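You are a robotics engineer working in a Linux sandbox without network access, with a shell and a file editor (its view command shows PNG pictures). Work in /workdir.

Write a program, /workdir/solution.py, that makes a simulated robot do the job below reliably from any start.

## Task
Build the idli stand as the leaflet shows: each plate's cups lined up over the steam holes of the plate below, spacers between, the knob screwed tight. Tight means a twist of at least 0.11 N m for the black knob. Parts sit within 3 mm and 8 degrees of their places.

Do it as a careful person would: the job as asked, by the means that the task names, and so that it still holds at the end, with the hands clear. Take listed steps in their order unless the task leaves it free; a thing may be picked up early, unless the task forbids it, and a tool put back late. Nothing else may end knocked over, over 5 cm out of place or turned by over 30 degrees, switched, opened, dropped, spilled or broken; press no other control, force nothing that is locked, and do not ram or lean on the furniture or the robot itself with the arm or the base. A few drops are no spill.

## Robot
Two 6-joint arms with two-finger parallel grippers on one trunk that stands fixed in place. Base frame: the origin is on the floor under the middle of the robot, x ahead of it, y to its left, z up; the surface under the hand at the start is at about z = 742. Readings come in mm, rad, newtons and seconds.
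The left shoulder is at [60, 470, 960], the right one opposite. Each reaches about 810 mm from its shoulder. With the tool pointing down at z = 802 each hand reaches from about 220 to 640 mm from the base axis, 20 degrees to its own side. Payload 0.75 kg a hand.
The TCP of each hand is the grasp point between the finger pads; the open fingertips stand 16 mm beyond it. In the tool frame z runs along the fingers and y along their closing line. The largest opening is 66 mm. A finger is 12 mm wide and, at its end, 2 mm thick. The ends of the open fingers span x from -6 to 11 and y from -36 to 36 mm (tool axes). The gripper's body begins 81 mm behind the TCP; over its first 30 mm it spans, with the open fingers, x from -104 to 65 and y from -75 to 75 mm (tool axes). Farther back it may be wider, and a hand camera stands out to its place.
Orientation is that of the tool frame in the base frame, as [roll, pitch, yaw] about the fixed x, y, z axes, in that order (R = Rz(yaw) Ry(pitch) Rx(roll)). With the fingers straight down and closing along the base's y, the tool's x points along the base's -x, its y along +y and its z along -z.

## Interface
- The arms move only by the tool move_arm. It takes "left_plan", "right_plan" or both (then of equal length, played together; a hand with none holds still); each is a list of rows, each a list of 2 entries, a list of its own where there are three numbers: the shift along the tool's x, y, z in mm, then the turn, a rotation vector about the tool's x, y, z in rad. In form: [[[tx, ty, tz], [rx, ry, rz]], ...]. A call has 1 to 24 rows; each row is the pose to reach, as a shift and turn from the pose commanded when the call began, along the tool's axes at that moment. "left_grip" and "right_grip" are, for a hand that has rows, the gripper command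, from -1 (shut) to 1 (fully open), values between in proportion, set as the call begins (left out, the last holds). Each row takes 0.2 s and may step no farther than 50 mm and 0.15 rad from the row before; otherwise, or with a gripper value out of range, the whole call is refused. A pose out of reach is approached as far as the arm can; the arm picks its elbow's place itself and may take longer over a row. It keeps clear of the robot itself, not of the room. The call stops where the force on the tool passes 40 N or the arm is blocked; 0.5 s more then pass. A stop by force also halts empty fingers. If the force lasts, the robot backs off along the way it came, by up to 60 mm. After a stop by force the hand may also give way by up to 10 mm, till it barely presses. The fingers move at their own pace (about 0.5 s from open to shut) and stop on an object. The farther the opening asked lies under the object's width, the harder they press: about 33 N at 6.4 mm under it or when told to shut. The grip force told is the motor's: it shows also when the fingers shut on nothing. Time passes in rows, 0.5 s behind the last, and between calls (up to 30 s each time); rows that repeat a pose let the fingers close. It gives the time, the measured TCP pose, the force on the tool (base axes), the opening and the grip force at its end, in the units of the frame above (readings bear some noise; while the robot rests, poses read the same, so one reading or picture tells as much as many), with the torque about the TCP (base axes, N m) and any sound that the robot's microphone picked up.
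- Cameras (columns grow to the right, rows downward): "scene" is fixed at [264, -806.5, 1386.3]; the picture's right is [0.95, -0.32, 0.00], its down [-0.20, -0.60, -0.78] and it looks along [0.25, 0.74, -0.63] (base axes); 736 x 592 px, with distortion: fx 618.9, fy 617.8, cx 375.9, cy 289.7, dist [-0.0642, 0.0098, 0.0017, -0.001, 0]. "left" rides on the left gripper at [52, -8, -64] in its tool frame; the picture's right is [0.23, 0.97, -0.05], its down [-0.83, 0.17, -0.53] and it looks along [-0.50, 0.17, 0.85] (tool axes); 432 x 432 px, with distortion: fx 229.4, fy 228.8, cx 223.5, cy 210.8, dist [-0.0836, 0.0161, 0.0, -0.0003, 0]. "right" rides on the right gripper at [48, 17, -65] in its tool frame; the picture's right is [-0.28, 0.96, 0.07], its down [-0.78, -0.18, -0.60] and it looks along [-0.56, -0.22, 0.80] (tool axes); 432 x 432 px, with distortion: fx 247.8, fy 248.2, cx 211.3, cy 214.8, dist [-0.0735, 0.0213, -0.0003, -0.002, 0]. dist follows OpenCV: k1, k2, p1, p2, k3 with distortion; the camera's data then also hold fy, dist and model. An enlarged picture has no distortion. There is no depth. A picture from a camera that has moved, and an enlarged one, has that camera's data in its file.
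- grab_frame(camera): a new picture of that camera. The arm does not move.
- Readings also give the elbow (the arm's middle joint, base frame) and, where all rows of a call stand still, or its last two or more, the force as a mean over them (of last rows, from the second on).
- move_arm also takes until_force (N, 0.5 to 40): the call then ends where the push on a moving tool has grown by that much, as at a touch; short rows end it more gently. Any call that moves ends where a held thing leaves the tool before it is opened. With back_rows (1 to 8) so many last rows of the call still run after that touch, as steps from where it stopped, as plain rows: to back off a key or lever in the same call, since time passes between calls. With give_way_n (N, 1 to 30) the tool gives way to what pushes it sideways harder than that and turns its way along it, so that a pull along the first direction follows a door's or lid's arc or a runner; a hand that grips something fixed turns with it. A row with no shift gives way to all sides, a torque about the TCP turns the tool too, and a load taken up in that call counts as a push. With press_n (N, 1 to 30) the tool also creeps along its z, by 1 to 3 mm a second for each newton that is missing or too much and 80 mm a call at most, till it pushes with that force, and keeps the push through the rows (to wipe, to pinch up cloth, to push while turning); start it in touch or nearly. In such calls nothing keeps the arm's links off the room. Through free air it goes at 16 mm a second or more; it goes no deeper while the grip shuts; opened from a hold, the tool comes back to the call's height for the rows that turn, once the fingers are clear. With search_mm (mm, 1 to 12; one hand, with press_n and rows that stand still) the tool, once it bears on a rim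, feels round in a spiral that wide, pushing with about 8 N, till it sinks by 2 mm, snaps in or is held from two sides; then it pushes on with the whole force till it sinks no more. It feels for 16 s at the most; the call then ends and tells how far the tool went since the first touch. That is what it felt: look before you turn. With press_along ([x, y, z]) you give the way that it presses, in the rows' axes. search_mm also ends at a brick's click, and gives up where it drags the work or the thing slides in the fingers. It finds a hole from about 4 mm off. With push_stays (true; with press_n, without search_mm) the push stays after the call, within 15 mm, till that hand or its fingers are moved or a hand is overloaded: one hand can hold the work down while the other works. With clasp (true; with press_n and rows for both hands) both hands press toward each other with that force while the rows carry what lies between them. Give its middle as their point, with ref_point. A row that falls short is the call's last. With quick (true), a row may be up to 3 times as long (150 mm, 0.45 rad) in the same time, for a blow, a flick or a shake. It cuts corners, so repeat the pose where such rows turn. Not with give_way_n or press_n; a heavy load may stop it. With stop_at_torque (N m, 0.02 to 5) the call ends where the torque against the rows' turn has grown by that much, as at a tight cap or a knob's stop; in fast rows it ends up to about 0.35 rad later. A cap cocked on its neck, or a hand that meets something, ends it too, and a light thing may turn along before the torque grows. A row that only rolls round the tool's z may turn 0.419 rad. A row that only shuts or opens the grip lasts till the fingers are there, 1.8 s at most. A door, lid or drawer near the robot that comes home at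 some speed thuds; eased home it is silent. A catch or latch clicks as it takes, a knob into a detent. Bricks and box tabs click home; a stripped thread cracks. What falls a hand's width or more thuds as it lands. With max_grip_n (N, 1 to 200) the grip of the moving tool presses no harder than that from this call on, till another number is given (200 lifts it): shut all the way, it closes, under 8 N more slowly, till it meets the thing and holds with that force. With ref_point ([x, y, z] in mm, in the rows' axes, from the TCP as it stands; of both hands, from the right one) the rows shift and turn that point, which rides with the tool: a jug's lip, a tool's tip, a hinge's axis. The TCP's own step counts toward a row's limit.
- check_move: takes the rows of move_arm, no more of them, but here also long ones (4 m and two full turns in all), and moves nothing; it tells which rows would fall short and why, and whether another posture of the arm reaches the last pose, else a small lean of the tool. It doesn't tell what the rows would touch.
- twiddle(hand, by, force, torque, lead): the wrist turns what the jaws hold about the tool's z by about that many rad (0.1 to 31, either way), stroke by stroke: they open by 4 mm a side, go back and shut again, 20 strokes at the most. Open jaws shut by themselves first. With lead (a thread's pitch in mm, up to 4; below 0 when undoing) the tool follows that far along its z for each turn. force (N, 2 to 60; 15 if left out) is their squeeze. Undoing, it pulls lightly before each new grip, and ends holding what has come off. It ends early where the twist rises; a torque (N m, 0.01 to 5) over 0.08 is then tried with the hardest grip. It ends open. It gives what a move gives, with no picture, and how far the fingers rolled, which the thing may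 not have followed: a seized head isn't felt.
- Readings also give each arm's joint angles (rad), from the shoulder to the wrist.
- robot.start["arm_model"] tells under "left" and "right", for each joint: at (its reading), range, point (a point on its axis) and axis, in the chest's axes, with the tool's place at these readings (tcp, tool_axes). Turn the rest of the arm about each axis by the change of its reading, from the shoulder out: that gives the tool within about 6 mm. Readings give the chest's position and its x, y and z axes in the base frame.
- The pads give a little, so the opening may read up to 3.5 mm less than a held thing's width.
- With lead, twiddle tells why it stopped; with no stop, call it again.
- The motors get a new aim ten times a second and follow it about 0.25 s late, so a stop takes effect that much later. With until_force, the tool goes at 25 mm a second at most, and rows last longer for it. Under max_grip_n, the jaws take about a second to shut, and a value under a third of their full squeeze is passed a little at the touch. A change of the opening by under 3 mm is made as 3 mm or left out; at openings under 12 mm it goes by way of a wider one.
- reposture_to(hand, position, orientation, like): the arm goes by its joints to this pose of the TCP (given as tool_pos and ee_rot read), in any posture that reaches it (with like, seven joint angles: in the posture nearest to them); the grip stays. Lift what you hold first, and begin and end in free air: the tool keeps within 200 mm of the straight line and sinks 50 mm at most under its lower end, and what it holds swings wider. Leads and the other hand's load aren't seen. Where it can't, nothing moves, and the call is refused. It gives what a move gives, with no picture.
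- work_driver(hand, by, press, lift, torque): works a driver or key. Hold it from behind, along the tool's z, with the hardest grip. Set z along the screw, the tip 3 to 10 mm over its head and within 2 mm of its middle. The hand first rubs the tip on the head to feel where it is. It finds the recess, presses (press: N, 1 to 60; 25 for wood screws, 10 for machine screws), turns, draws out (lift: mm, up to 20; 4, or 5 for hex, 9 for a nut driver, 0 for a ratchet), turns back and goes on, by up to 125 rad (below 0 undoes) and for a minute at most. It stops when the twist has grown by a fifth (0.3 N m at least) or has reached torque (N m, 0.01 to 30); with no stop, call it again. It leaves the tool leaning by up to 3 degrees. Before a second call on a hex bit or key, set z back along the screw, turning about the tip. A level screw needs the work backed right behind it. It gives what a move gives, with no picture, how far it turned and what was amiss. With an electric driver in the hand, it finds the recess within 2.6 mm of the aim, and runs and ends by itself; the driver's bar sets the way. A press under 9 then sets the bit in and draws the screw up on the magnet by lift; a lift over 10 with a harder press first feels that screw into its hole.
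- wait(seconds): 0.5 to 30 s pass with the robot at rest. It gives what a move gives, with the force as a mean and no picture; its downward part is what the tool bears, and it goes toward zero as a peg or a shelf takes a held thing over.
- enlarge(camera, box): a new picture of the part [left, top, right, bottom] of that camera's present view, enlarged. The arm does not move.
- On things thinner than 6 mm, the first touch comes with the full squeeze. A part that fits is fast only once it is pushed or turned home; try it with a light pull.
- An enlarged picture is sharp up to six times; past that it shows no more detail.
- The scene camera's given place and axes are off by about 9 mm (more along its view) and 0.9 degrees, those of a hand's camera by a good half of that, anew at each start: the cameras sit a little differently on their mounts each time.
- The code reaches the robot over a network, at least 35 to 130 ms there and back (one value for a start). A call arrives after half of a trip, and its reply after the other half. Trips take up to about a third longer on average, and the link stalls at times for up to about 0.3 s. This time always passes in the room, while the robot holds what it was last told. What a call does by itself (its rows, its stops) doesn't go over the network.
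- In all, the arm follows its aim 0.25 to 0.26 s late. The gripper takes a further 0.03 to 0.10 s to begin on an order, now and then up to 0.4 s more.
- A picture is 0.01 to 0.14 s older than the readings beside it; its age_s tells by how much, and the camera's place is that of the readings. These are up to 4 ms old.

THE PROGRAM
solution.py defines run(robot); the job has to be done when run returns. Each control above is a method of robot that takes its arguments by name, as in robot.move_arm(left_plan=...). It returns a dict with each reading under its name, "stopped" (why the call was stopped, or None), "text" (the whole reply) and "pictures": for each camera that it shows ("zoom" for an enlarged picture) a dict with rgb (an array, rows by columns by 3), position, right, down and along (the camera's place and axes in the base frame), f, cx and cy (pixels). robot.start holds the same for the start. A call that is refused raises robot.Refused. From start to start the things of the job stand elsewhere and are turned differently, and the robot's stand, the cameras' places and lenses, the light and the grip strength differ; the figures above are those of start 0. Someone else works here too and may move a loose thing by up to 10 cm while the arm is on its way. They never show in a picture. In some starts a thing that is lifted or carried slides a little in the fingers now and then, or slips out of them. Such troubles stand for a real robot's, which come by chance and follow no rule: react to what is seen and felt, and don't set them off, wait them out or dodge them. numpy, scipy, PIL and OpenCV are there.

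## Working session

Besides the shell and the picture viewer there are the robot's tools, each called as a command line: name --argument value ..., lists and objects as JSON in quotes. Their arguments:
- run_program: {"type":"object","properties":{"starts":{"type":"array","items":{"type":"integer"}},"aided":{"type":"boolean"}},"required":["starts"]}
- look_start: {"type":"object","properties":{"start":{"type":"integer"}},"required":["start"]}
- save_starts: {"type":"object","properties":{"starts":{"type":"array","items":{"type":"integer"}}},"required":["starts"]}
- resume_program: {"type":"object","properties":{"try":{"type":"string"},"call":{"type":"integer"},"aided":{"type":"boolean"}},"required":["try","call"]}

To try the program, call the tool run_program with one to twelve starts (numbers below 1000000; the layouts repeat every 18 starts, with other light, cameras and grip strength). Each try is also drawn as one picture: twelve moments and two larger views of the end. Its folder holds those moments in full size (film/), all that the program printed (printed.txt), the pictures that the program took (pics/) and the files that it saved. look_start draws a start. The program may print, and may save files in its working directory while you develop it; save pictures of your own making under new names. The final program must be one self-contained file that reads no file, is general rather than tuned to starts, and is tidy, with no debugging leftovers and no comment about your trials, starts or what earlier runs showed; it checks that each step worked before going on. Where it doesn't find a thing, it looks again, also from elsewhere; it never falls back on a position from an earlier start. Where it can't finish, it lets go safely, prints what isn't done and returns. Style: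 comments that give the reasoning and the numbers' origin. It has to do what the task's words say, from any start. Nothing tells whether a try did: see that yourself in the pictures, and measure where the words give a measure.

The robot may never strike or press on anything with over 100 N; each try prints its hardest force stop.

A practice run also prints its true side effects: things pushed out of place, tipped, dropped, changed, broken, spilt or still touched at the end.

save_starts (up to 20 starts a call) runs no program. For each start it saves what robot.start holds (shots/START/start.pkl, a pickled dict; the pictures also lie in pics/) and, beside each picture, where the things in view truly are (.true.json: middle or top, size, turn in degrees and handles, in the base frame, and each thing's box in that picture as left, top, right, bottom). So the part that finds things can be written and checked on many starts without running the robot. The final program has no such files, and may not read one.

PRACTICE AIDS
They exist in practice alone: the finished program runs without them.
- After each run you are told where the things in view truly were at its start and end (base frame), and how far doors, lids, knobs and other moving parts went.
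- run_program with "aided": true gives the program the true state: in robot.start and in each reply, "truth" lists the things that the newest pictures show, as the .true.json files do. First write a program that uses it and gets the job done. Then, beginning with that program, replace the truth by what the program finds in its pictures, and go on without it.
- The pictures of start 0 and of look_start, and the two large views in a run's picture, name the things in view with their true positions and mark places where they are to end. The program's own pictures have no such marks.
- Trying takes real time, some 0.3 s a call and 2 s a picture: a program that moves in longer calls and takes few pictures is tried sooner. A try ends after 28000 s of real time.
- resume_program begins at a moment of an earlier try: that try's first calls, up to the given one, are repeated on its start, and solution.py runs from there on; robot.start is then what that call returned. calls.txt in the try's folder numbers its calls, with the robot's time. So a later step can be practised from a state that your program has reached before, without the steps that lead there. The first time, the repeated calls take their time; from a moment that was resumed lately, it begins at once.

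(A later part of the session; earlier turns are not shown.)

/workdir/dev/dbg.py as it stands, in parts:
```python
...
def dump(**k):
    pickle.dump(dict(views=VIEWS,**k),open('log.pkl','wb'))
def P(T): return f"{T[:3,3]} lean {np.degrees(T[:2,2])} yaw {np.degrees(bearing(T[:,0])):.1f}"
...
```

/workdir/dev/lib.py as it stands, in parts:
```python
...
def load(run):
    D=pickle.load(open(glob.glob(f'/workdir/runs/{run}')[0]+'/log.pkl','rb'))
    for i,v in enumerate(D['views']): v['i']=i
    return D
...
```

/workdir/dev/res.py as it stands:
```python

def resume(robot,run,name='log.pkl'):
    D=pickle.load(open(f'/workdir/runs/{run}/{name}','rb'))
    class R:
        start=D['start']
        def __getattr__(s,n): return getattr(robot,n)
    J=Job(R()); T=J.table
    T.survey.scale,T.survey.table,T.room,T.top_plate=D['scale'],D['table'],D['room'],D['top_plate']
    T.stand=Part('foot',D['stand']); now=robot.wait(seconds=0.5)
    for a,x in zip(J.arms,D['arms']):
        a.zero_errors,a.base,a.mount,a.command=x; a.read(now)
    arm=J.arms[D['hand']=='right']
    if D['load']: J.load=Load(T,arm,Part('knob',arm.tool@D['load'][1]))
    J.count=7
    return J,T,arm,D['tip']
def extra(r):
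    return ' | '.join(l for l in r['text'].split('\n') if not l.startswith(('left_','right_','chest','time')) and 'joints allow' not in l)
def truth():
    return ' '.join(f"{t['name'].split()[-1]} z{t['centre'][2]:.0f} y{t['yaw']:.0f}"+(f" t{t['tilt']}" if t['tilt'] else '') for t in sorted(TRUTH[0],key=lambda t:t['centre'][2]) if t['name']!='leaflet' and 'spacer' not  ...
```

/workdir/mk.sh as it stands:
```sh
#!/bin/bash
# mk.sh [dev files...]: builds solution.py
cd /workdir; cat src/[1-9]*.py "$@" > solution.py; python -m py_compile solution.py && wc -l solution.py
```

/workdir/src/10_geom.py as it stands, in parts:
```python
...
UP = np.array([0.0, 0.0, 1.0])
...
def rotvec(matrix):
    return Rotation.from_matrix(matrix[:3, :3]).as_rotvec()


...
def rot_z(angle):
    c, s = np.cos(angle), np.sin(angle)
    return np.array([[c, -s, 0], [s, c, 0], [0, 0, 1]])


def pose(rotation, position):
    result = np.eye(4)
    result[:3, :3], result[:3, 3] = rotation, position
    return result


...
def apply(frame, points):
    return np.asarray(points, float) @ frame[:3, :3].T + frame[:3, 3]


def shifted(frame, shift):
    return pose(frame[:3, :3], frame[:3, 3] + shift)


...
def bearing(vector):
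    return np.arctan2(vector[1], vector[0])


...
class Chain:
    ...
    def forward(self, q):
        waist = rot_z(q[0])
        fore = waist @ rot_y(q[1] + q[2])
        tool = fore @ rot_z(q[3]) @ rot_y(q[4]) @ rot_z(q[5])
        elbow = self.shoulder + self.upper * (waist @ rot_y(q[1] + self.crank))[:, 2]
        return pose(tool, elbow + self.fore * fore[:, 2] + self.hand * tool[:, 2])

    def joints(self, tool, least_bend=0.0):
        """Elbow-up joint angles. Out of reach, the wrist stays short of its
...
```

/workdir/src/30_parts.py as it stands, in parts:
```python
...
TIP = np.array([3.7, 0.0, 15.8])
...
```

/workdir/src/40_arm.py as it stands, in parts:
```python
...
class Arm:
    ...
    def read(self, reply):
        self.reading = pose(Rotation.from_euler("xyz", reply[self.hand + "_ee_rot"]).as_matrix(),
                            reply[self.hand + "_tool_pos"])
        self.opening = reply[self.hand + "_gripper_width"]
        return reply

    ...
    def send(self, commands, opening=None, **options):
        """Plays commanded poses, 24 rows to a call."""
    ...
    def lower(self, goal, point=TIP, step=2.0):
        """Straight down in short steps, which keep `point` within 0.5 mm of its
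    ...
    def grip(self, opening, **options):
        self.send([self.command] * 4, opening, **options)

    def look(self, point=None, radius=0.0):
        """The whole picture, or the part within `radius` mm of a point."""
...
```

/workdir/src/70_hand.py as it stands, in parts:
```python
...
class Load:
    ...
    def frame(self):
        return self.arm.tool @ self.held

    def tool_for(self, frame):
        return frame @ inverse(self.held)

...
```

```bash
cd /workdir && cat > dev/e11.py <<'EOF'

def run(robot):
    J,T,arm,tip=resume(robot,'016_start2'); load=J.load; h=arm.hand
    def rep(tag,pic=True):
        r=LAST[0]
        if pic: arm.look(tip-20*UP,90)
        q=arm.chain.joints(arm.reading); l=arm.chain.joints(arm.command)-q
        print(r['time'],tag,'q %.2f'%q[5],'lead %.0f'%(1000*l[5]),'tip',(apply(arm.tool,TIP*[0,1,1])-tip).round(1),'lag %.1f'%(arm.reading[2,3]-arm.command[2,3]),'Mz',r[h+'_moment'][2],'Fz',r[h+'_ft_force'][2],'w',arm.opening,extra(r),pic and [round(t['yaw']) for t in sorted(TRUTH[0],key=lambda t:t['centre'][2]) if t['name']!='leaflet' and 'spacer' not in t['name']])
    def roll(a,pace,**k):
        n=int(abs(a)/pace)+1
        arm.send([arm.command@pose(rot_z(a*i/n),np.zeros(3)) for i in range(1,n+1)],**k)
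    q5=lambda: arm.chain.joints(arm.command)[5]
    try:
        rep('start')
        target=pose(rot_z(bearing(load.frame[:,0])),tip)
        goal,point=load.tool_for(target),load.held[:3,3]
        print(arm.lower(shifted(goal,-16*UP),point),P(shifted(load.frame,-tip))); rep('lowered')
        for i in range(6):
            while q5()<2.45:
                roll(min(2.75-q5(),1.4 if i<3 else .3),.15 if i<3 else .05); rep('roll')
            arm.grip(44); roll(-7*np.pi/4,.35); arm.grip(0); rep('regrip')
    except BaseException: traceback.print_exc()
    dump(); print('\n'*30+' '*2500)
EOF
./mk.sh dev/dbg.py dev/res.py dev/e11.py
```

```text
1424 solution.py
```

resume_program --try "016_start2" --call 612 --aided true

```text
start 2: the program ran to its end; ended at 826 s after 175 calls; force stops 0; side effects: wr idli knob is still touched; picture: runs/019_start2/film.png
truly, at the start (base frame, mm): idli stand foot middle [434.0, 27.0, 805.0], turned -97.0 degrees; idli plate middle [502.0, 210.0, 748.0], turned -94.0 degrees; steel spacer middle [346.0, 157.0, 746.0], turned 97.0 degrees; idli plate middle [465.0, -170.0, 748.0], turned -27.0 degrees; steel spacer middle [278.0, 67.0, 746.0], turned -84.0 degrees; idli plate middle [363.0, 339.0, 748.0], turned -14.0 degrees; steel spacer middle [332.0, -162.0, 746.0], turned -104.0 degrees; idli plate middle [366.0, -333.0, 748.0], turned -74.0 degrees; black knob middle [320.0, -83.0, 751.0], turned 75.0 degrees
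truly, at the end (base frame, mm): idli stand foot middle [336.0, -35.0, 805.0], turned -112.0 degrees; idli plate middle [336.0, -34.0, 790.0], turned 179.0 degrees; idli plate middle [336.0, -35.0, 762.0], turned -1.0 degrees; idli plate middle [336.0, -35.0, 847.0], turned -60.0 degrees; idli plate middle [336.0, -35.0, 819.0], turned -1.0 degrees; black knob middle [336.0, -35.0, 871.0], turned -152.0 degrees; leaflet middle [755.0, 88.0, 863.0], turned -89.0 degrees
```

```bash
cd /workdir && grep -v '^\s*$' runs/019_start2/printed.txt | cut -c1-200 | sed 's/  */ /g'
```

```text
638.1 start q -0.05 lead 5 tip [-0.2 -0.9 26.2] lag -19.8 Mz 0.04 Fz -0.2 w 26.5 [-1, 179, -112, -1, -60, 127]
False [ 0.46 0.5 -10.09] lean [-0.32 -0.46] yaw 59.8
654.1 lowered q -0.04 lead -0 tip [-0.3 -0.6 0.7] lag -5.9 Mz -0.01 Fz 1.1 w 26.5 [-1, 179, -112, -1, -60, 127]
656.8 roll q 1.34 lead 13 tip [-2.2 -0.7 0.4] lag -6.1 Mz 0.08 Fz 3.3 w 26.5 [0, -180, -111, 0, -59, 47]
659.5 roll q 2.74 lead 12 tip [-2.5 -0.3 -0.1] lag -6.6 Mz 0.03 Fz -1.0 w 26.5 [2, -178, -109, 2, -57, -33]
667.0 regrip q -2.75 lead 7 tip [-1.5 -0.9 -1.3] lag -7.8 Mz -0.06 Fz -0.9 w 26.5 [2, -178, -109, 3, -57, -33]
669.7 roll q -1.36 lead 13 tip [-0.5 -1.7 -1.4] lag -7.8 Mz 0.05 Fz 0.9 w 26.5 [1, -179, -110, 1, -58, -113]
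672.4 roll q 0.04 lead 11 tip [-2.1 -0.7 -1.7] lag -8.1 Mz 0.02 Fz 1.5 w 26.5 [0, 179, -111, 0, -60, 166]
675.1 roll q 1.44 lead 10 tip [-3.1 0.3 -1.7] lag -8.2 Mz 0.05 Fz 3.1 w 26.5 [-1, 179, -111, 0, -60, 86]
677.6 roll q 2.74 lead 7 tip [-3.7 -0.3 -2. ] lag -8.4 Mz 0.01 Fz -0.2 w 26.5 [2, -178, -108, 3, -57, 11]
684.6 regrip q -2.75 lead 3 tip [-2.7 -1.3 -3.2] lag -9.6 Mz -0.01 Fz 0.6 w 26.5 [2, -178, -108, 3, -57, 11]
687.3 roll q -1.36 lead 14 tip [-2.1 -2.4 -3.3] lag -9.7 Mz 0.05 Fz 0.2 w 26.5 [1, -179, -109, 2, -58, -68]
690.0 roll q 0.04 lead 12 tip [-3. -1.6 -3.1] lag -9.5 Mz 0.04 Fz 0.0 w 26.5 [0, 180, -111, 0, -59, -149]
692.8 roll q 1.44 lead 12 tip [-3.7 -1.2 -3.1] lag -9.5 Mz 0.06 Fz -0.8 w 26.5 [0, 180, -111, 0, -60, 131]
695.5 roll q 2.74 lead 10 tip [-3.2 -1.3 -3.3] lag -9.7 Mz 0.04 Fz 0.1 w 26.5 [1, -179, -110, 2, -58, 57]
702.7 regrip q -2.75 lead 4 tip [-2.4 -1.7 -3.3] lag -9.7 Mz -0.02 Fz 0.1 w 26.5 [1, -179, -109, 2, -58, 57]
704.5 roll q -2.46 lead 10 tip [-1.7 -1.4 -3.7] lag -10.1 Mz 0.06 Fz -0.3 w 26.5 [0, -180, -110, 1, -59, 40]
706.4 roll q -2.16 lead 11 tip [-1.7 -1.8 -3.7] lag -10.1 Mz 0.0 Fz 0.8 w 26.5 [0, -180, -110, 1, -59, 23]
708.3 roll q -1.86 lead 11 tip [-1.8 -2. -3.6] lag -10.0 Mz 0.05 Fz 0.7 w 26.5 [0, -180, -110, 1, -59, 5]
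710.2 roll q -1.56 lead 8 tip [-1.8 -2.1 -3.7] lag -10.1 Mz 0.03 Fz 1.4 w 26.5 [0, -180, -110, 1, -59, -12]
712.1 roll q -1.26 lead 16 tip [-1.9 -1.9 -3.7] lag -10.1 Mz 0.06 Fz 1.7 w 26.5 [0, 180, -111, 0, -59, -29]
713.9 roll q -0.96 lead 7 tip [-2.1 -1.9 -3.7] lag -10.1 Mz 0.06 Fz 1.5 w 26.5 [0, 180, -111, 0, -59, -47]
715.8 roll q -0.66 lead 12 tip [-2.2 -1.8 -3.7] lag -10.1 Mz 0.06 Fz 1.2 w 26.5 [-1, 179, -111, 0, -60, -64]
717.7 roll q -0.36 lead 13 tip [-2.4 -1.4 -3.5] lag -9.9 Mz 0.02 Fz 0.1 w 26.5 [-1, 179, -112, -1, -60, -81]
719.5 roll q -0.06 lead 12 tip [-2.2 -1.2 -3.4] lag -9.8 Mz 0.06 Fz -0.1 w 26.5 [-1, 179, -112, -1, -61, -98]
721.4 roll q 0.24 lead 12 tip [-2.2 -1.3 -3.4] lag -9.8 Mz 0.0 Fz 0.5 w 26.5 [-1, 179, -112, -1, -61, -115]
723.3 roll q 0.54 lead 11 tip [-2.3 -1.3 -3.3] lag -9.7 Mz 0.05 Fz 0.4 w 26.5 [-2, 178, -112, -1, -61, -132]
725.2 roll q 0.84 lead 10 tip [-2.4 -1.4 -3.2] lag -9.6 Mz 0.05 Fz 0.9 w 26.5 [-2, 178, -112, -1, -61, -150]
727.2 roll q 1.14 lead 9 tip [-2.3 -1.2 -3.3] lag -9.7 Mz 0.06 Fz 2.1 w 26.5 [-2, 178, -113, -2, -61, -167]
729.0 roll q 1.44 lead 12 tip [-2.6 -0.9 -3.5] lag -9.9 Mz 0.03 Fz -0.1 w 26.5 [-2, 178, -113, -2, -61, 176]
731.0 roll q 1.74 lead 13 tip [-2.7 -0.9 -3.5] lag -9.9 Mz 0.05 Fz -0.6 w 26.5 [-1, 179, -112, -1, -60, 159]
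732.8 roll q 2.04 lead 16 tip [-3. -1.1 -3.6] lag -10.0 Mz 0.01 Fz 0.6 w 26.5 [0, 180, -111, 0, -60, 142]
734.7 roll q 2.34 lead 13 tip [-3.2 -1.2 -3.8] lag -10.2 Mz 0.06 Fz -0.4 w 26.5 [0, -180, -110, 1, -59, 124]
736.6 roll q 2.64 lead 13 tip [-2.8 -0.9 -3.9] lag -10.3 Mz 0.06 Fz 0.1 w 26.5 [0, 180, -111, 0, -59, 107]
743.6 regrip q -2.85 lead 4 tip [-2.6 -1.8 -4.1] lag -10.5 Mz 0.02 Fz 0.2 w 26.5 [1, -179, -110, 1, -58, 107]
745.5 roll q -2.56 lead 13 tip [-1.6 -2.3 -4.1] lag -10.5 Mz 0.03 Fz -0.2 w 26.5 [-1, 179, -111, 0, -60, 90]
747.4 roll q -2.26 lead 12 tip [-1.5 -2.3 -4.3] lag -10.7 Mz -0.02 Fz 2.5 w 26.5 [-1, 179, -111, 0, -60, 73]
749.2 roll q -1.96 lead 12 tip [-1.4 -2.4 -4.3] lag -10.7 Mz 0.03 Fz 0.8 w 26.5 [-1, 179, -111, -1, -60, 56]
751.2 roll q -1.66 lead 15 tip [-1.4 -2.4 -4.3] lag -10.7 Mz 0.05 Fz -0.3 w 26.5 [-1, 179, -112, -1, -60, 39]
753.1 roll q -1.36 lead 12 tip [-1.4 -2.3 -4.3] lag -10.7 Mz 0.03 Fz -0.2 w 26.5 [-1, 178, -112, -1, -61, 21]
755.0 roll q -1.05 lead 8 tip [-1.4 -2.3 -4.3] lag -10.7 Mz 0.06 Fz 2.9 w 26.5 [-2, 178, -112, -1, -61, 4]
756.9 roll q -0.75 lead 8 tip [-1.7 -2.1 -4.3] lag -10.7 Mz 0.02 Fz 1.4 w 26.5 [-2, 178, -113, -2, -61, -13]
758.8 roll q -0.46 lead 10 tip [-2. -2. -4.3] lag -10.7 Mz 0.04 Fz 0.4 w 26.5 [-2, 178, -113, -2, -61, -30]
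760.6 roll q -0.16 lead 12 tip [-2.2 -2. -4.1] lag -10.5 Mz 0.06 Fz 1.4 w 26.5 [-2, 178, -113, -2, -61, -47]
762.5 roll q 0.15 lead 8 tip [-2.5 -2. -4.1] lag -10.5 Mz 0.08 Fz 0.1 w 26.5 [-2, 178, -113, -2, -61, -65]
764.4 roll q 0.45 lead 5 tip [-2.5 -1.9 -4.1] lag -10.5 Mz 0.01 Fz 0.3 w 26.5 [-2, 178, -113, -2, -61, -82]
766.3 roll q 0.74 lead 10 tip [-2.6 -1.8 -4.1] lag -10.5 Mz 0.05 Fz 1.6 w 26.5 [-2, 178, -113, -2, -61, -99]
768.1 roll q 1.04 lead 12 tip [-2.5 -1.7 -4.1] lag -10.5 Mz 0.05 Fz 1.1 w 26.5 [-2, 177, -113, -2, -62, -116]
770.0 roll q 1.34 lead 12 tip [-2.5 -1.6 -4.1] lag -10.5 Mz 0.09 Fz -0.6 w 26.5 [-2, 177, -113, -2, -62, -133]
771.9 roll q 1.64 lead 11 tip [-3.5 -1.5 -4.4] lag -10.8 Mz 0.06 Fz -0.3 w 26.5 [-2, 178, -112, -1, -61, -151]
773.8 roll q 1.94 lead 14 tip [-3.3 -1.3 -4.4] lag -10.8 Mz 0.02 Fz 1.3 w 26.5 [-2, 178, -112, -1, -61, -168]
775.7 roll q 2.25 lead 8 tip [-3.7 -1.9 -4.7] lag -11.0 Mz 0.08 Fz 0.7 w 26.5 [0, 180, -111, 0, -59, 175]
777.6 roll q 2.54 lead 15 tip [-3.3 -1.8 -4.6] lag -11.0 Mz 0.04 Fz 0.0 w 26.5 [0, 180, -111, 0, -60, 158]
784.7 regrip q -2.94 lead 1 tip [-1.6 -1.7 -4.3] lag -10.7 Mz -0.03 Fz -0.8 w 26.5 [0, 180, -111, 0, -59, 158]
786.6 roll q -2.65 lead 9 tip [-1.2 -1.9 -4.3] lag -10.7 Mz 0.03 Fz 0.9 w 26.5 [0, 179, -111, 0, -60, 141]
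788.5 roll q -2.36 lead 12 tip [-1. -2.2 -4.3] lag -10.7 Mz 0.0 Fz 0.6 w 26.5 [-1, 179, -111, 0, -60, 124]
790.4 roll q -2.05 lead 9 tip [-0.8 -2.3 -4.3] lag -10.7 Mz 0.02 Fz -0.2 w 26.5 [-1, 179, -112, -1, -60, 107]
792.2 roll q -1.75 lead 8 tip [-0.8 -2.4 -4.3] lag -10.7 Mz 0.05 Fz -0.8 w 26.5 [-2, 178, -112, -1, -61, 89]
794.1 roll q -1.45 lead 6 tip [-0.8 -2.4 -4.3] lag -10.7 Mz 0.03 Fz -0.1 w 26.5 [-2, 178, -112, -2, -61, 72]
796.0 roll q -1.15 lead 11 tip [-0.8 -2.4 -4.4] lag -10.8 Mz 0.09 Fz 5.1 w 26.5 [-2, 178, -113, -2, -61, 55]
797.9 roll q -0.85 lead 4 tip [-1.3 -2.1 -4.4] lag -10.8 Mz 0.09 Fz 0.3 w 26.5 [-3, 177, -113, -2, -62, 37]
799.8 roll q -0.55 lead 7 tip [-1.9 -1.7 -4.3] lag -10.7 Mz 0.05 Fz -0.1 w 26.5 [-3, 177, -113, -3, -62, 20]
801.6 roll q -0.25 lead 10 tip [-2.4 -1.5 -4.4] lag -10.8 Mz 0.04 Fz 1.7 w 26.5 [-3, 177, -114, -3, -62, 3]
803.5 roll q 0.05 lead 10 tip [-2.5 -1.5 -4.6] lag -11.0 Mz 0.02 Fz 0.5 w 26.5 [-3, 177, -114, -3, -62, -14]
805.4 roll q 0.34 lead 13 tip [-2.8 -1.3 -4.6] lag -11.0 Mz 0.06 Fz -0.2 w 26.5 [-3, 177, -114, -3, -62, -31]
807.5 roll q 0.65 lead 9 tip [-3. -1.2 -4.7] lag -11.1 Mz 0.07 Fz 1.2 w 26.5 [-3, 177, -114, -3, -62, -48]
809.3 roll q 0.95 lead 7 tip [-3.9 -1.2 -4.6] lag -11.0 Mz 0.03 Fz 2.2 w 26.5 [-3, 177, -113, -2, -62, -65]
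811.2 roll q 1.25 lead 8 tip [-3.9 -0.9 -4.6] lag -11.0 Mz 0.06 Fz 0.7 w 26.5 [-3, 177, -113, -2, -62, -83]
813.1 roll q 1.55 lead 9 tip [-3.5 -0.6 -4.5] lag -10.9 Mz 0.03 Fz 0.2 w 26.5 [-3, 177, -113, -2, -62, -100]
815.0 roll q 1.84 lead 13 tip [-4.3 -0.9 -4.8] lag -11.2 Mz 0.08 Fz -0.6 w 26.5 [-1, 179, -112, -1, -61, -117]
816.9 roll q 2.15 lead 10 tip [-3.9 -1. -4.8] lag -11.2 Mz 0.07 Fz -0.4 w 26.5 [-1, 179, -112, -1, -60, -135]
818.8 roll q 2.44 lead 14 tip [-3.5 -1.1 -4.9] lag -11.3 Mz 0.06 Fz -1.1 w 26.5 [-1, 179, -112, -1, -60, -152]
825.8 regrip q -3.04 lead 2 tip [-2.1 -1.8 -5. ] lag -11.4 Mz -0.04 Fz 2.7 w 26.5 [-1, 179, -112, -1, -60, -152]
```

```bash
cd /workdir && cat > dev/e11.py <<'EOF'

def run(robot):
    J,T,arm,tip=resume(robot,'016_start2'); load=J.load; h=arm.hand
    def rep(tag,pic=True):
        r=LAST[0]
        if pic: arm.look(tip-20*UP,90)
        q=arm.chain.joints(arm.reading); l=arm.chain.joints(arm.command)-q
        S=[t for t in sorted(TRUTH[0],key=lambda t:t['centre'][2]) if t['name']!='leaflet' and 'spacer' not in t['name']]
        print(tag,'q %.2f'%q[5],'lead %.0f'%(1000*l[5]),'z %.1f'%(apply(arm.tool,TIP*[0,1,1])-tip)[2],'Mz',r[h+'_moment'][2],'w',arm.opening,extra(r),[round(t['yaw']) for t in S],S[-1]['foot_top_z'][0])
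    def roll(a,pace,**k):
        n=int(abs(a)/pace)+1
        arm.send([arm.command@pose(rot_z(a*i/n),np.zeros(3)) for i in range(1,n+1)],**k)
    q5=lambda: arm.chain.joints(arm.command)[5]
    try:
        target=pose(rot_z(bearing(load.frame[:,0])),tip)
        goal,point=load.tool_for(target),load.held[:3,3]
        arm.lower(shifted(goal,-16*UP),point); rep('lowered'); hit=False
        for i in range(12):
            try: roll(2.75-q5(),.12,stop_at_torque=0.08)
            except Trouble: hit=True
            rep('stroke')
            if hit: break
            arm.grip(44); roll(-7*np.pi/4,.35); arm.grip(0)
        if hit:
            if q5()>0: arm.grip(44); roll(-3*np.pi/4,.35); arm.grip(0)
            for i in range(14): roll(.05 if i<6 else .15,.03); rep('roll')
    except BaseException: traceback.print_exc()
    dump(); print('\n'*30+' '*2500)
EOF
./mk.sh dev/dbg.py dev/res.py dev/e11.py
```

```text
1429 solution.py
```

resume_program --try "016_start2" --call 612 --aided true

```text
start 2: the program ran to its end; ended at 792 s after 86 calls; force stops 0; side effects: wr idli knob is still touched; picture: runs/020_start2/film.png
truly, at the start (base frame, mm): idli stand foot middle [434.0, 27.0, 805.0], turned -97.0 degrees; idli plate middle [502.0, 210.0, 748.0], turned -94.0 degrees; steel spacer middle [346.0, 157.0, 746.0], turned 97.0 degrees; idli plate middle [465.0, -170.0, 748.0], turned -27.0 degrees; steel spacer middle [278.0, 67.0, 746.0], turned -84.0 degrees; idli plate middle [363.0, 339.0, 748.0], turned -14.0 degrees; steel spacer middle [332.0, -162.0, 746.0], turned -104.0 degrees; idli plate middle [366.0, -333.0, 748.0], turned -74.0 degrees; black knob middle [320.0, -83.0, 751.0], turned 75.0 degrees
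truly, at the end (base frame, mm): idli stand foot middle [341.0, -35.0, 805.0], turned 176.0 degrees; idli plate middle [342.0, -35.0, 790.0], turned 106.0 degrees; idli plate middle [341.0, -35.0, 762.0], turned -74.0 degrees; idli plate middle [341.0, -34.0, 847.0], turned -134.0 degrees; idli plate middle [341.0, -34.0, 819.0], turned -74.0 degrees; black knob middle [341.0, -35.0, 870.0], turned -18.0 degrees; leaflet middle [755.0, 88.0, 863.0], turned -89.0 degrees
```

```bash
cd /workdir && grep -v '^\s*$' runs/020_start2/printed.txt | cut -c1-400 | sed 's/  */ /g'
```

```text
lowered q -0.05 lead 0 z 0.9 Mz 0.0 w 26.5 [-1, 179, -112, -1, -60, 127] 862.0
stroke q 2.74 lead 12 z 0.1 Mz 0.01 w 26.5 [2, -178, -109, 2, -57, -33] 862.0
stroke q 2.74 lead 11 z -2.5 Mz 0.08 w 26.5 [2, -178, -108, 3, -57, 12] 861.0
stroke q 2.74 lead 14 z -2.2 Mz 0.0 w 26.5 [2, -178, -109, 2, -57, 57] 860.0
stroke q 2.74 lead 10 z -3.0 Mz 0.02 w 26.5 [2, -178, -109, 2, -57, 102] 860.0
stroke q 2.73 lead 16 z -3.2 Mz 0.04 w 26.5 [1, -179, -110, 1, -58, 147] 859.0
stroke q 2.74 lead 13 z -2.9 Mz 0.03 w 26.5 [-3, 177, -113, -3, -62, -168] 858.0
stroke q -0.53 lead 0 z -4.2 Mz -0.1 w 26.5 stopped in row 20 (right hand): the torque grew by the amount asked; the commanded pose is now the measured one [-10, 170, -120, -10, -69, 64] 857.0
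roll q -0.51 lead 36 z -4.2 Mz 0.18 w 26.5 [-10, 170, -120, -10, -69, 64] 857.0
roll q -0.46 lead 34 z -4.3 Mz 0.14 w 26.5 [-12, 167, -123, -12, -72, 61] 857.0
roll q -0.41 lead 36 z -4.2 Mz 0.16 w 26.5 [-13, 166, -124, -13, -73, 58] 857.0
roll q -0.36 lead 35 z -4.2 Mz 0.18 w 26.5 [-14, 165, -125, -14, -74, 55] 857.0
roll q -0.31 lead 36 z -4.3 Mz 0.18 w 26.5 [-16, 164, -127, -16, -76, 52] 857.0
roll q -0.26 lead 36 z -4.2 Mz 0.18 w 26.5 [-19, 161, -129, -19, -78, 50] 857.0
roll q -0.11 lead 37 z -4.3 Mz 0.21 w 26.5 [-23, 157, -133, -23, -82, 41] 857.0
roll q 0.04 lead 34 z -4.3 Mz 0.18 w 26.5 [-28, 151, -139, -28, -88, 33] 857.0
roll q 0.19 lead 32 z -4.6 Mz 0.09 w 26.5 [-37, 143, -147, -37, -96, 24] 857.0
roll q 0.34 lead 36 z -4.7 Mz 0.17 w 26.5 [-44, 135, -155, -45, -104, 16] 857.0
roll q 0.48 lead 40 z -4.5 Mz 0.21 w 26.5 [-52, 128, -162, -52, -112, 8] 857.0
roll q 0.64 lead 36 z -4.4 Mz 0.22 w 26.5 [-59, 120, -170, -60, -120, -1] 857.0
roll q 0.79 lead 33 z -4.5 Mz 0.19 w 26.5 [-66, 114, -176, -66, -126, -9] 857.0
roll q 0.94 lead 32 z -4.5 Mz 0.18 w 26.5 [-74, 106, 176, -74, -134, -18] 857.0
```

```bash
cd /workdir && python - <<'EOF'
s=open('dev/e11.py').read()
i=s.index("            if q5()>0: arm.grip(44)"); j=s.index("    except BaseException")
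s=s[:i]+'''            arm.grip(44); roll(-2*np.pi/4,.35); arm.grip(0)
            def tau():
                r=LAST[0]; q=arm.chain.joints(arm.reading); T0=arm.chain.forward(q); o=[]
                for d in np.eye(6)*1e-5:
                    T1=arm.chain.forward(q+d); o.append(((T1-T0)[:3,3]@r[h+'_ft_force']/1000+rotvec(T1[:3,:3]@T0[:3,:3].T)@r[h+'_moment'])/1e-5)
                print('  tau',np.array(o),'lead',(1000*(arm.chain.joints(arm.command)-q)).round(),'F',r[h+'_ft_force'],'tip',(apply(arm.tool,TIP*[0,1,1])-tip).round(1))
            tau(); q=arm.chain.joints(arm.reading)
            for k in (0,.5,1,1.5):
                arm.send([arm.chain.forward(q+k*np.array([0,.035,.02,0,0,0]))]*5); tau()
            for i in range(34):
                roll(.05 if i<20 else .1,.03); arm.send([arm.command]*4); rep('roll')
            tau()
'''+s[j:]
open('dev/e11.py','w').write(s)
EOF
./mk.sh dev/dbg.py dev/res.py dev/e11.py
```

```text
1439 solution.py
```

resume_program --try "016_start2" --call 612 --aided true

```text
start 2: the program ran to its end; ended at 867 s after 165 calls; force stops 0; side effects: wr idli plate3 is still touched; wr idli knob is still touched; picture: runs/021_start2/film.png
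truly, at the start (base frame, mm): idli stand foot middle [434.0, 27.0, 805.0], turned -97.0 degrees; idli plate middle [502.0, 210.0, 748.0], turned -94.0 degrees; steel spacer middle [346.0, 157.0, 746.0], turned 97.0 degrees; idli plate middle [465.0, -170.0, 748.0], turned -27.0 degrees; steel spacer middle [278.0, 67.0, 746.0], turned -84.0 degrees; idli plate middle [363.0, 339.0, 748.0], turned -14.0 degrees; steel spacer middle [332.0, -162.0, 746.0], turned -104.0 degrees; idli plate middle [366.0, -333.0, 748.0], turned -74.0 degrees; black knob middle [320.0, -83.0, 751.0], turned 75.0 degrees
truly, at the end (base frame, mm): idli stand foot middle [330.0, -40.0, 805.0], turned -150.0 degrees; idli plate middle [330.0, -39.0, 790.0], turned 137.0 degrees; idli plate middle [330.0, -40.0, 762.0], turned -41.0 degrees; idli plate middle [330.0, -39.0, 847.0], turned -108.0 degrees; idli plate middle [330.0, -39.0, 818.0], turned -45.0 degrees; black knob middle [330.0, -40.0, 870.0], turned -31.0 degrees; leaflet middle [755.0, 88.0, 863.0], turned -89.0 degrees
```

```bash
cd /workdir && grep -v '^\s*$' runs/021_start2/printed.txt | cut -c1-300 | sed 's/  */ /g' | tail -n +7
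```

```text
stroke q 2.74 lead 13 z -4.4 Mz 0.04 w 26.5 [-1, 179, -112, -1, -60, -168] 857.0
stroke q -0.80 lead 0 z -3.4 Mz -0.07 w 26.5 stopped in row 17 (right hand): the torque grew by the amount asked; the commanded pose is now the measured one [-2, 177, -113, -2, -62, 80] 857.0
 tau [ 0.19 -0.38 -1.48 -0.08 -0.78 0.05] lead [ 0. -0. 1. -3. -0. 13.] F [3.0, 5.4, 0.7] tip [-1.8 -1.5 -3.3]
 tau [ 0.13 0.22 0.28 -0.13 0.18 0.08] lead [-0. 0. -0. 0. -0. 10.] F [-0.6, -0.2, -0.2] tip [-1.9 -1.5 -3.3]
 tau [-0.06 -5.27 -4.62 -0.03 -1.09 0.07] lead [-1. 18. 9. 2. 1. 10.] F [4.3, 6.6, 10.0] tip [-1.9 -1.5 -3.4]
 tau [-0.05 -8.85 -5.6 -0.23 -0.38 0.02] lead [-1. 36. 19. 2. 1. 11.] F [1.8, 2.6, 17.2] tip [-1.8 -1.6 -3.3]
 tau [ -0.2 -11.61 -4.73 -0.15 1.24 -0. ] lead [-1. 53. 29. 2. 1. 11.] F [-4.1, -7.0, 23.0] tip [-1.7 -1.6 -3.4]
roll q -2.37 lead 33 z -3.4 Mz 0.13 w 26.5 [-2, 178, -113, -2, -62, 80] 857.0
roll q -2.32 lead 34 z -3.5 Mz 0.13 w 26.5 [-2, 178, -113, -2, -62, 77] 857.0
roll q -2.27 lead 30 z -3.5 Mz 0.13 w 26.5 [-2, 178, -113, -2, -62, 74] 857.0
roll q -2.22 lead 32 z -3.6 Mz 0.17 w 26.5 [-2, 177, -113, -2, -62, 71] 857.0
roll q -2.17 lead 37 z -3.6 Mz 0.16 w 26.5 [-2, 177, -113, -3, -62, 69] 857.0
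roll q -2.12 lead 36 z -3.7 Mz 0.16 w 26.5 [-2, 177, -113, -3, -63, 66] 857.0
roll q -2.07 lead 39 z -3.8 Mz 0.19 w 26.5 [-2, 177, -113, -3, -63, 63] 857.0
roll q -2.03 lead 41 z -3.9 Mz 0.22 w 26.5 [-3, 177, -113, -3, -63, 61] 857.0
roll q -1.98 lead 41 z -4.0 Mz 0.23 w 26.5 [-3, 177, -113, -3, -63, 58] 857.0
roll q -1.93 lead 44 z -4.1 Mz 0.23 w 26.5 [-3, 177, -113, -3, -63, 56] 857.0
roll q -1.88 lead 47 z -4.3 Mz 0.26 w 26.5 [-3, 176, -113, -4, -64, 53] 857.0
roll q -1.83 lead 48 z -4.3 Mz 0.28 w 26.5 [-3, 176, -113, -4, -64, 51] 857.0
roll q -1.79 lead 50 z -4.4 Mz 0.32 w 26.5 [-3, 176, -114, -4, -64, 48] 857.0
roll q -1.74 lead 51 z -4.6 Mz 0.31 w 26.5 [-3, 176, -114, -4, -65, 46] 857.0
roll q -1.69 lead 55 z -4.7 Mz 0.32 w 26.5 [-3, 176, -114, -5, -65, 43] 857.0
roll q -1.64 lead 56 z -4.7 Mz 0.33 w 26.5 [-4, 176, -114, -5, -65, 41] 857.0
roll q -1.59 lead 59 z -4.9 Mz 0.38 w 26.5 [-4, 175, -114, -5, -65, 38] 857.0
roll q -1.55 lead 61 z -5.1 Mz 0.41 w 26.5 [-4, 175, -114, -5, -66, 36] 857.0
roll q -1.48 lead 44 z -12.6 Mz 0.2 w 26.5 [-5, 174, -116, -7, -67, 34] 857.0
roll q -1.43 lead 48 z -13.8 Mz 0.27 w 26.9 [-6, 173, -116, -7, -68, 33] 857.0
roll q -1.32 lead 39 z -21.5 Mz 0.17 w 24.6 [-8, 171, -119, -10, -70, 30] 857.0
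roll q -1.23 lead 45 z -22.1 Mz 0.23 w 25.0 [-11, 168, -121, -13, -73, 27] 857.0
roll q -1.13 lead 43 z -23.1 Mz 0.23 w 25.0 [-12, 167, -122, -14, -74, 25] 857.0
roll q -1.03 lead 40 z -24.5 Mz 0.23 w 24.6 [-13, 166, -123, -14, -75, 24] 857.0
roll q -0.92 lead 33 z -24.7 Mz 0.15 w 24.6 [-13, 166, -123, -15, -75, 19] 857.0
roll q -0.82 lead 32 z -24.8 Mz 0.18 w 24.6 [-13, 166, -123, -15, -76, 13] 857.0
roll q -0.72 lead 39 z -24.9 Mz 0.21 w 24.6 [-14, 165, -124, -16, -77, 8] 857.0
roll q -0.64 lead 54 z -24.7 Mz 0.29 w 25.0 [-15, 164, -125, -17, -78, 3] 857.0
roll q -0.54 lead 51 z -24.7 Mz 0.35 w 25.0 [-20, 159, -130, -23, -84, -3] 857.0
roll q -0.44 lead 53 z -24.9 Mz 0.27 w 25.0 [-25, 154, -135, -28, -89, -8] 857.0
roll q -0.33 lead 48 z -25.0 Mz 0.25 w 25.0 [-30, 148, -140, -33, -95, -14] 857.0
roll q -0.25 lead 60 z -24.9 Mz 0.4 w 24.6 [-31, 147, -141, -35, -97, -19] 857.0
roll q -0.14 lead 55 z -24.8 Mz 0.34 w 24.6 [-36, 142, -146, -40, -103, -25] 857.0
roll q -0.03 lead 47 z -24.8 Mz 0.26 w 24.6 [-41, 137, -150, -45, -108, -31] 857.0
 tau [-0.4 -4.35 -0.7 -0.18 1.39 -0.27] lead [-4. 21. 12. -0. -6. 47.] F [-2.7, -6.6, 9.7] tip [ -9.1 -8.7 -24.8]
```

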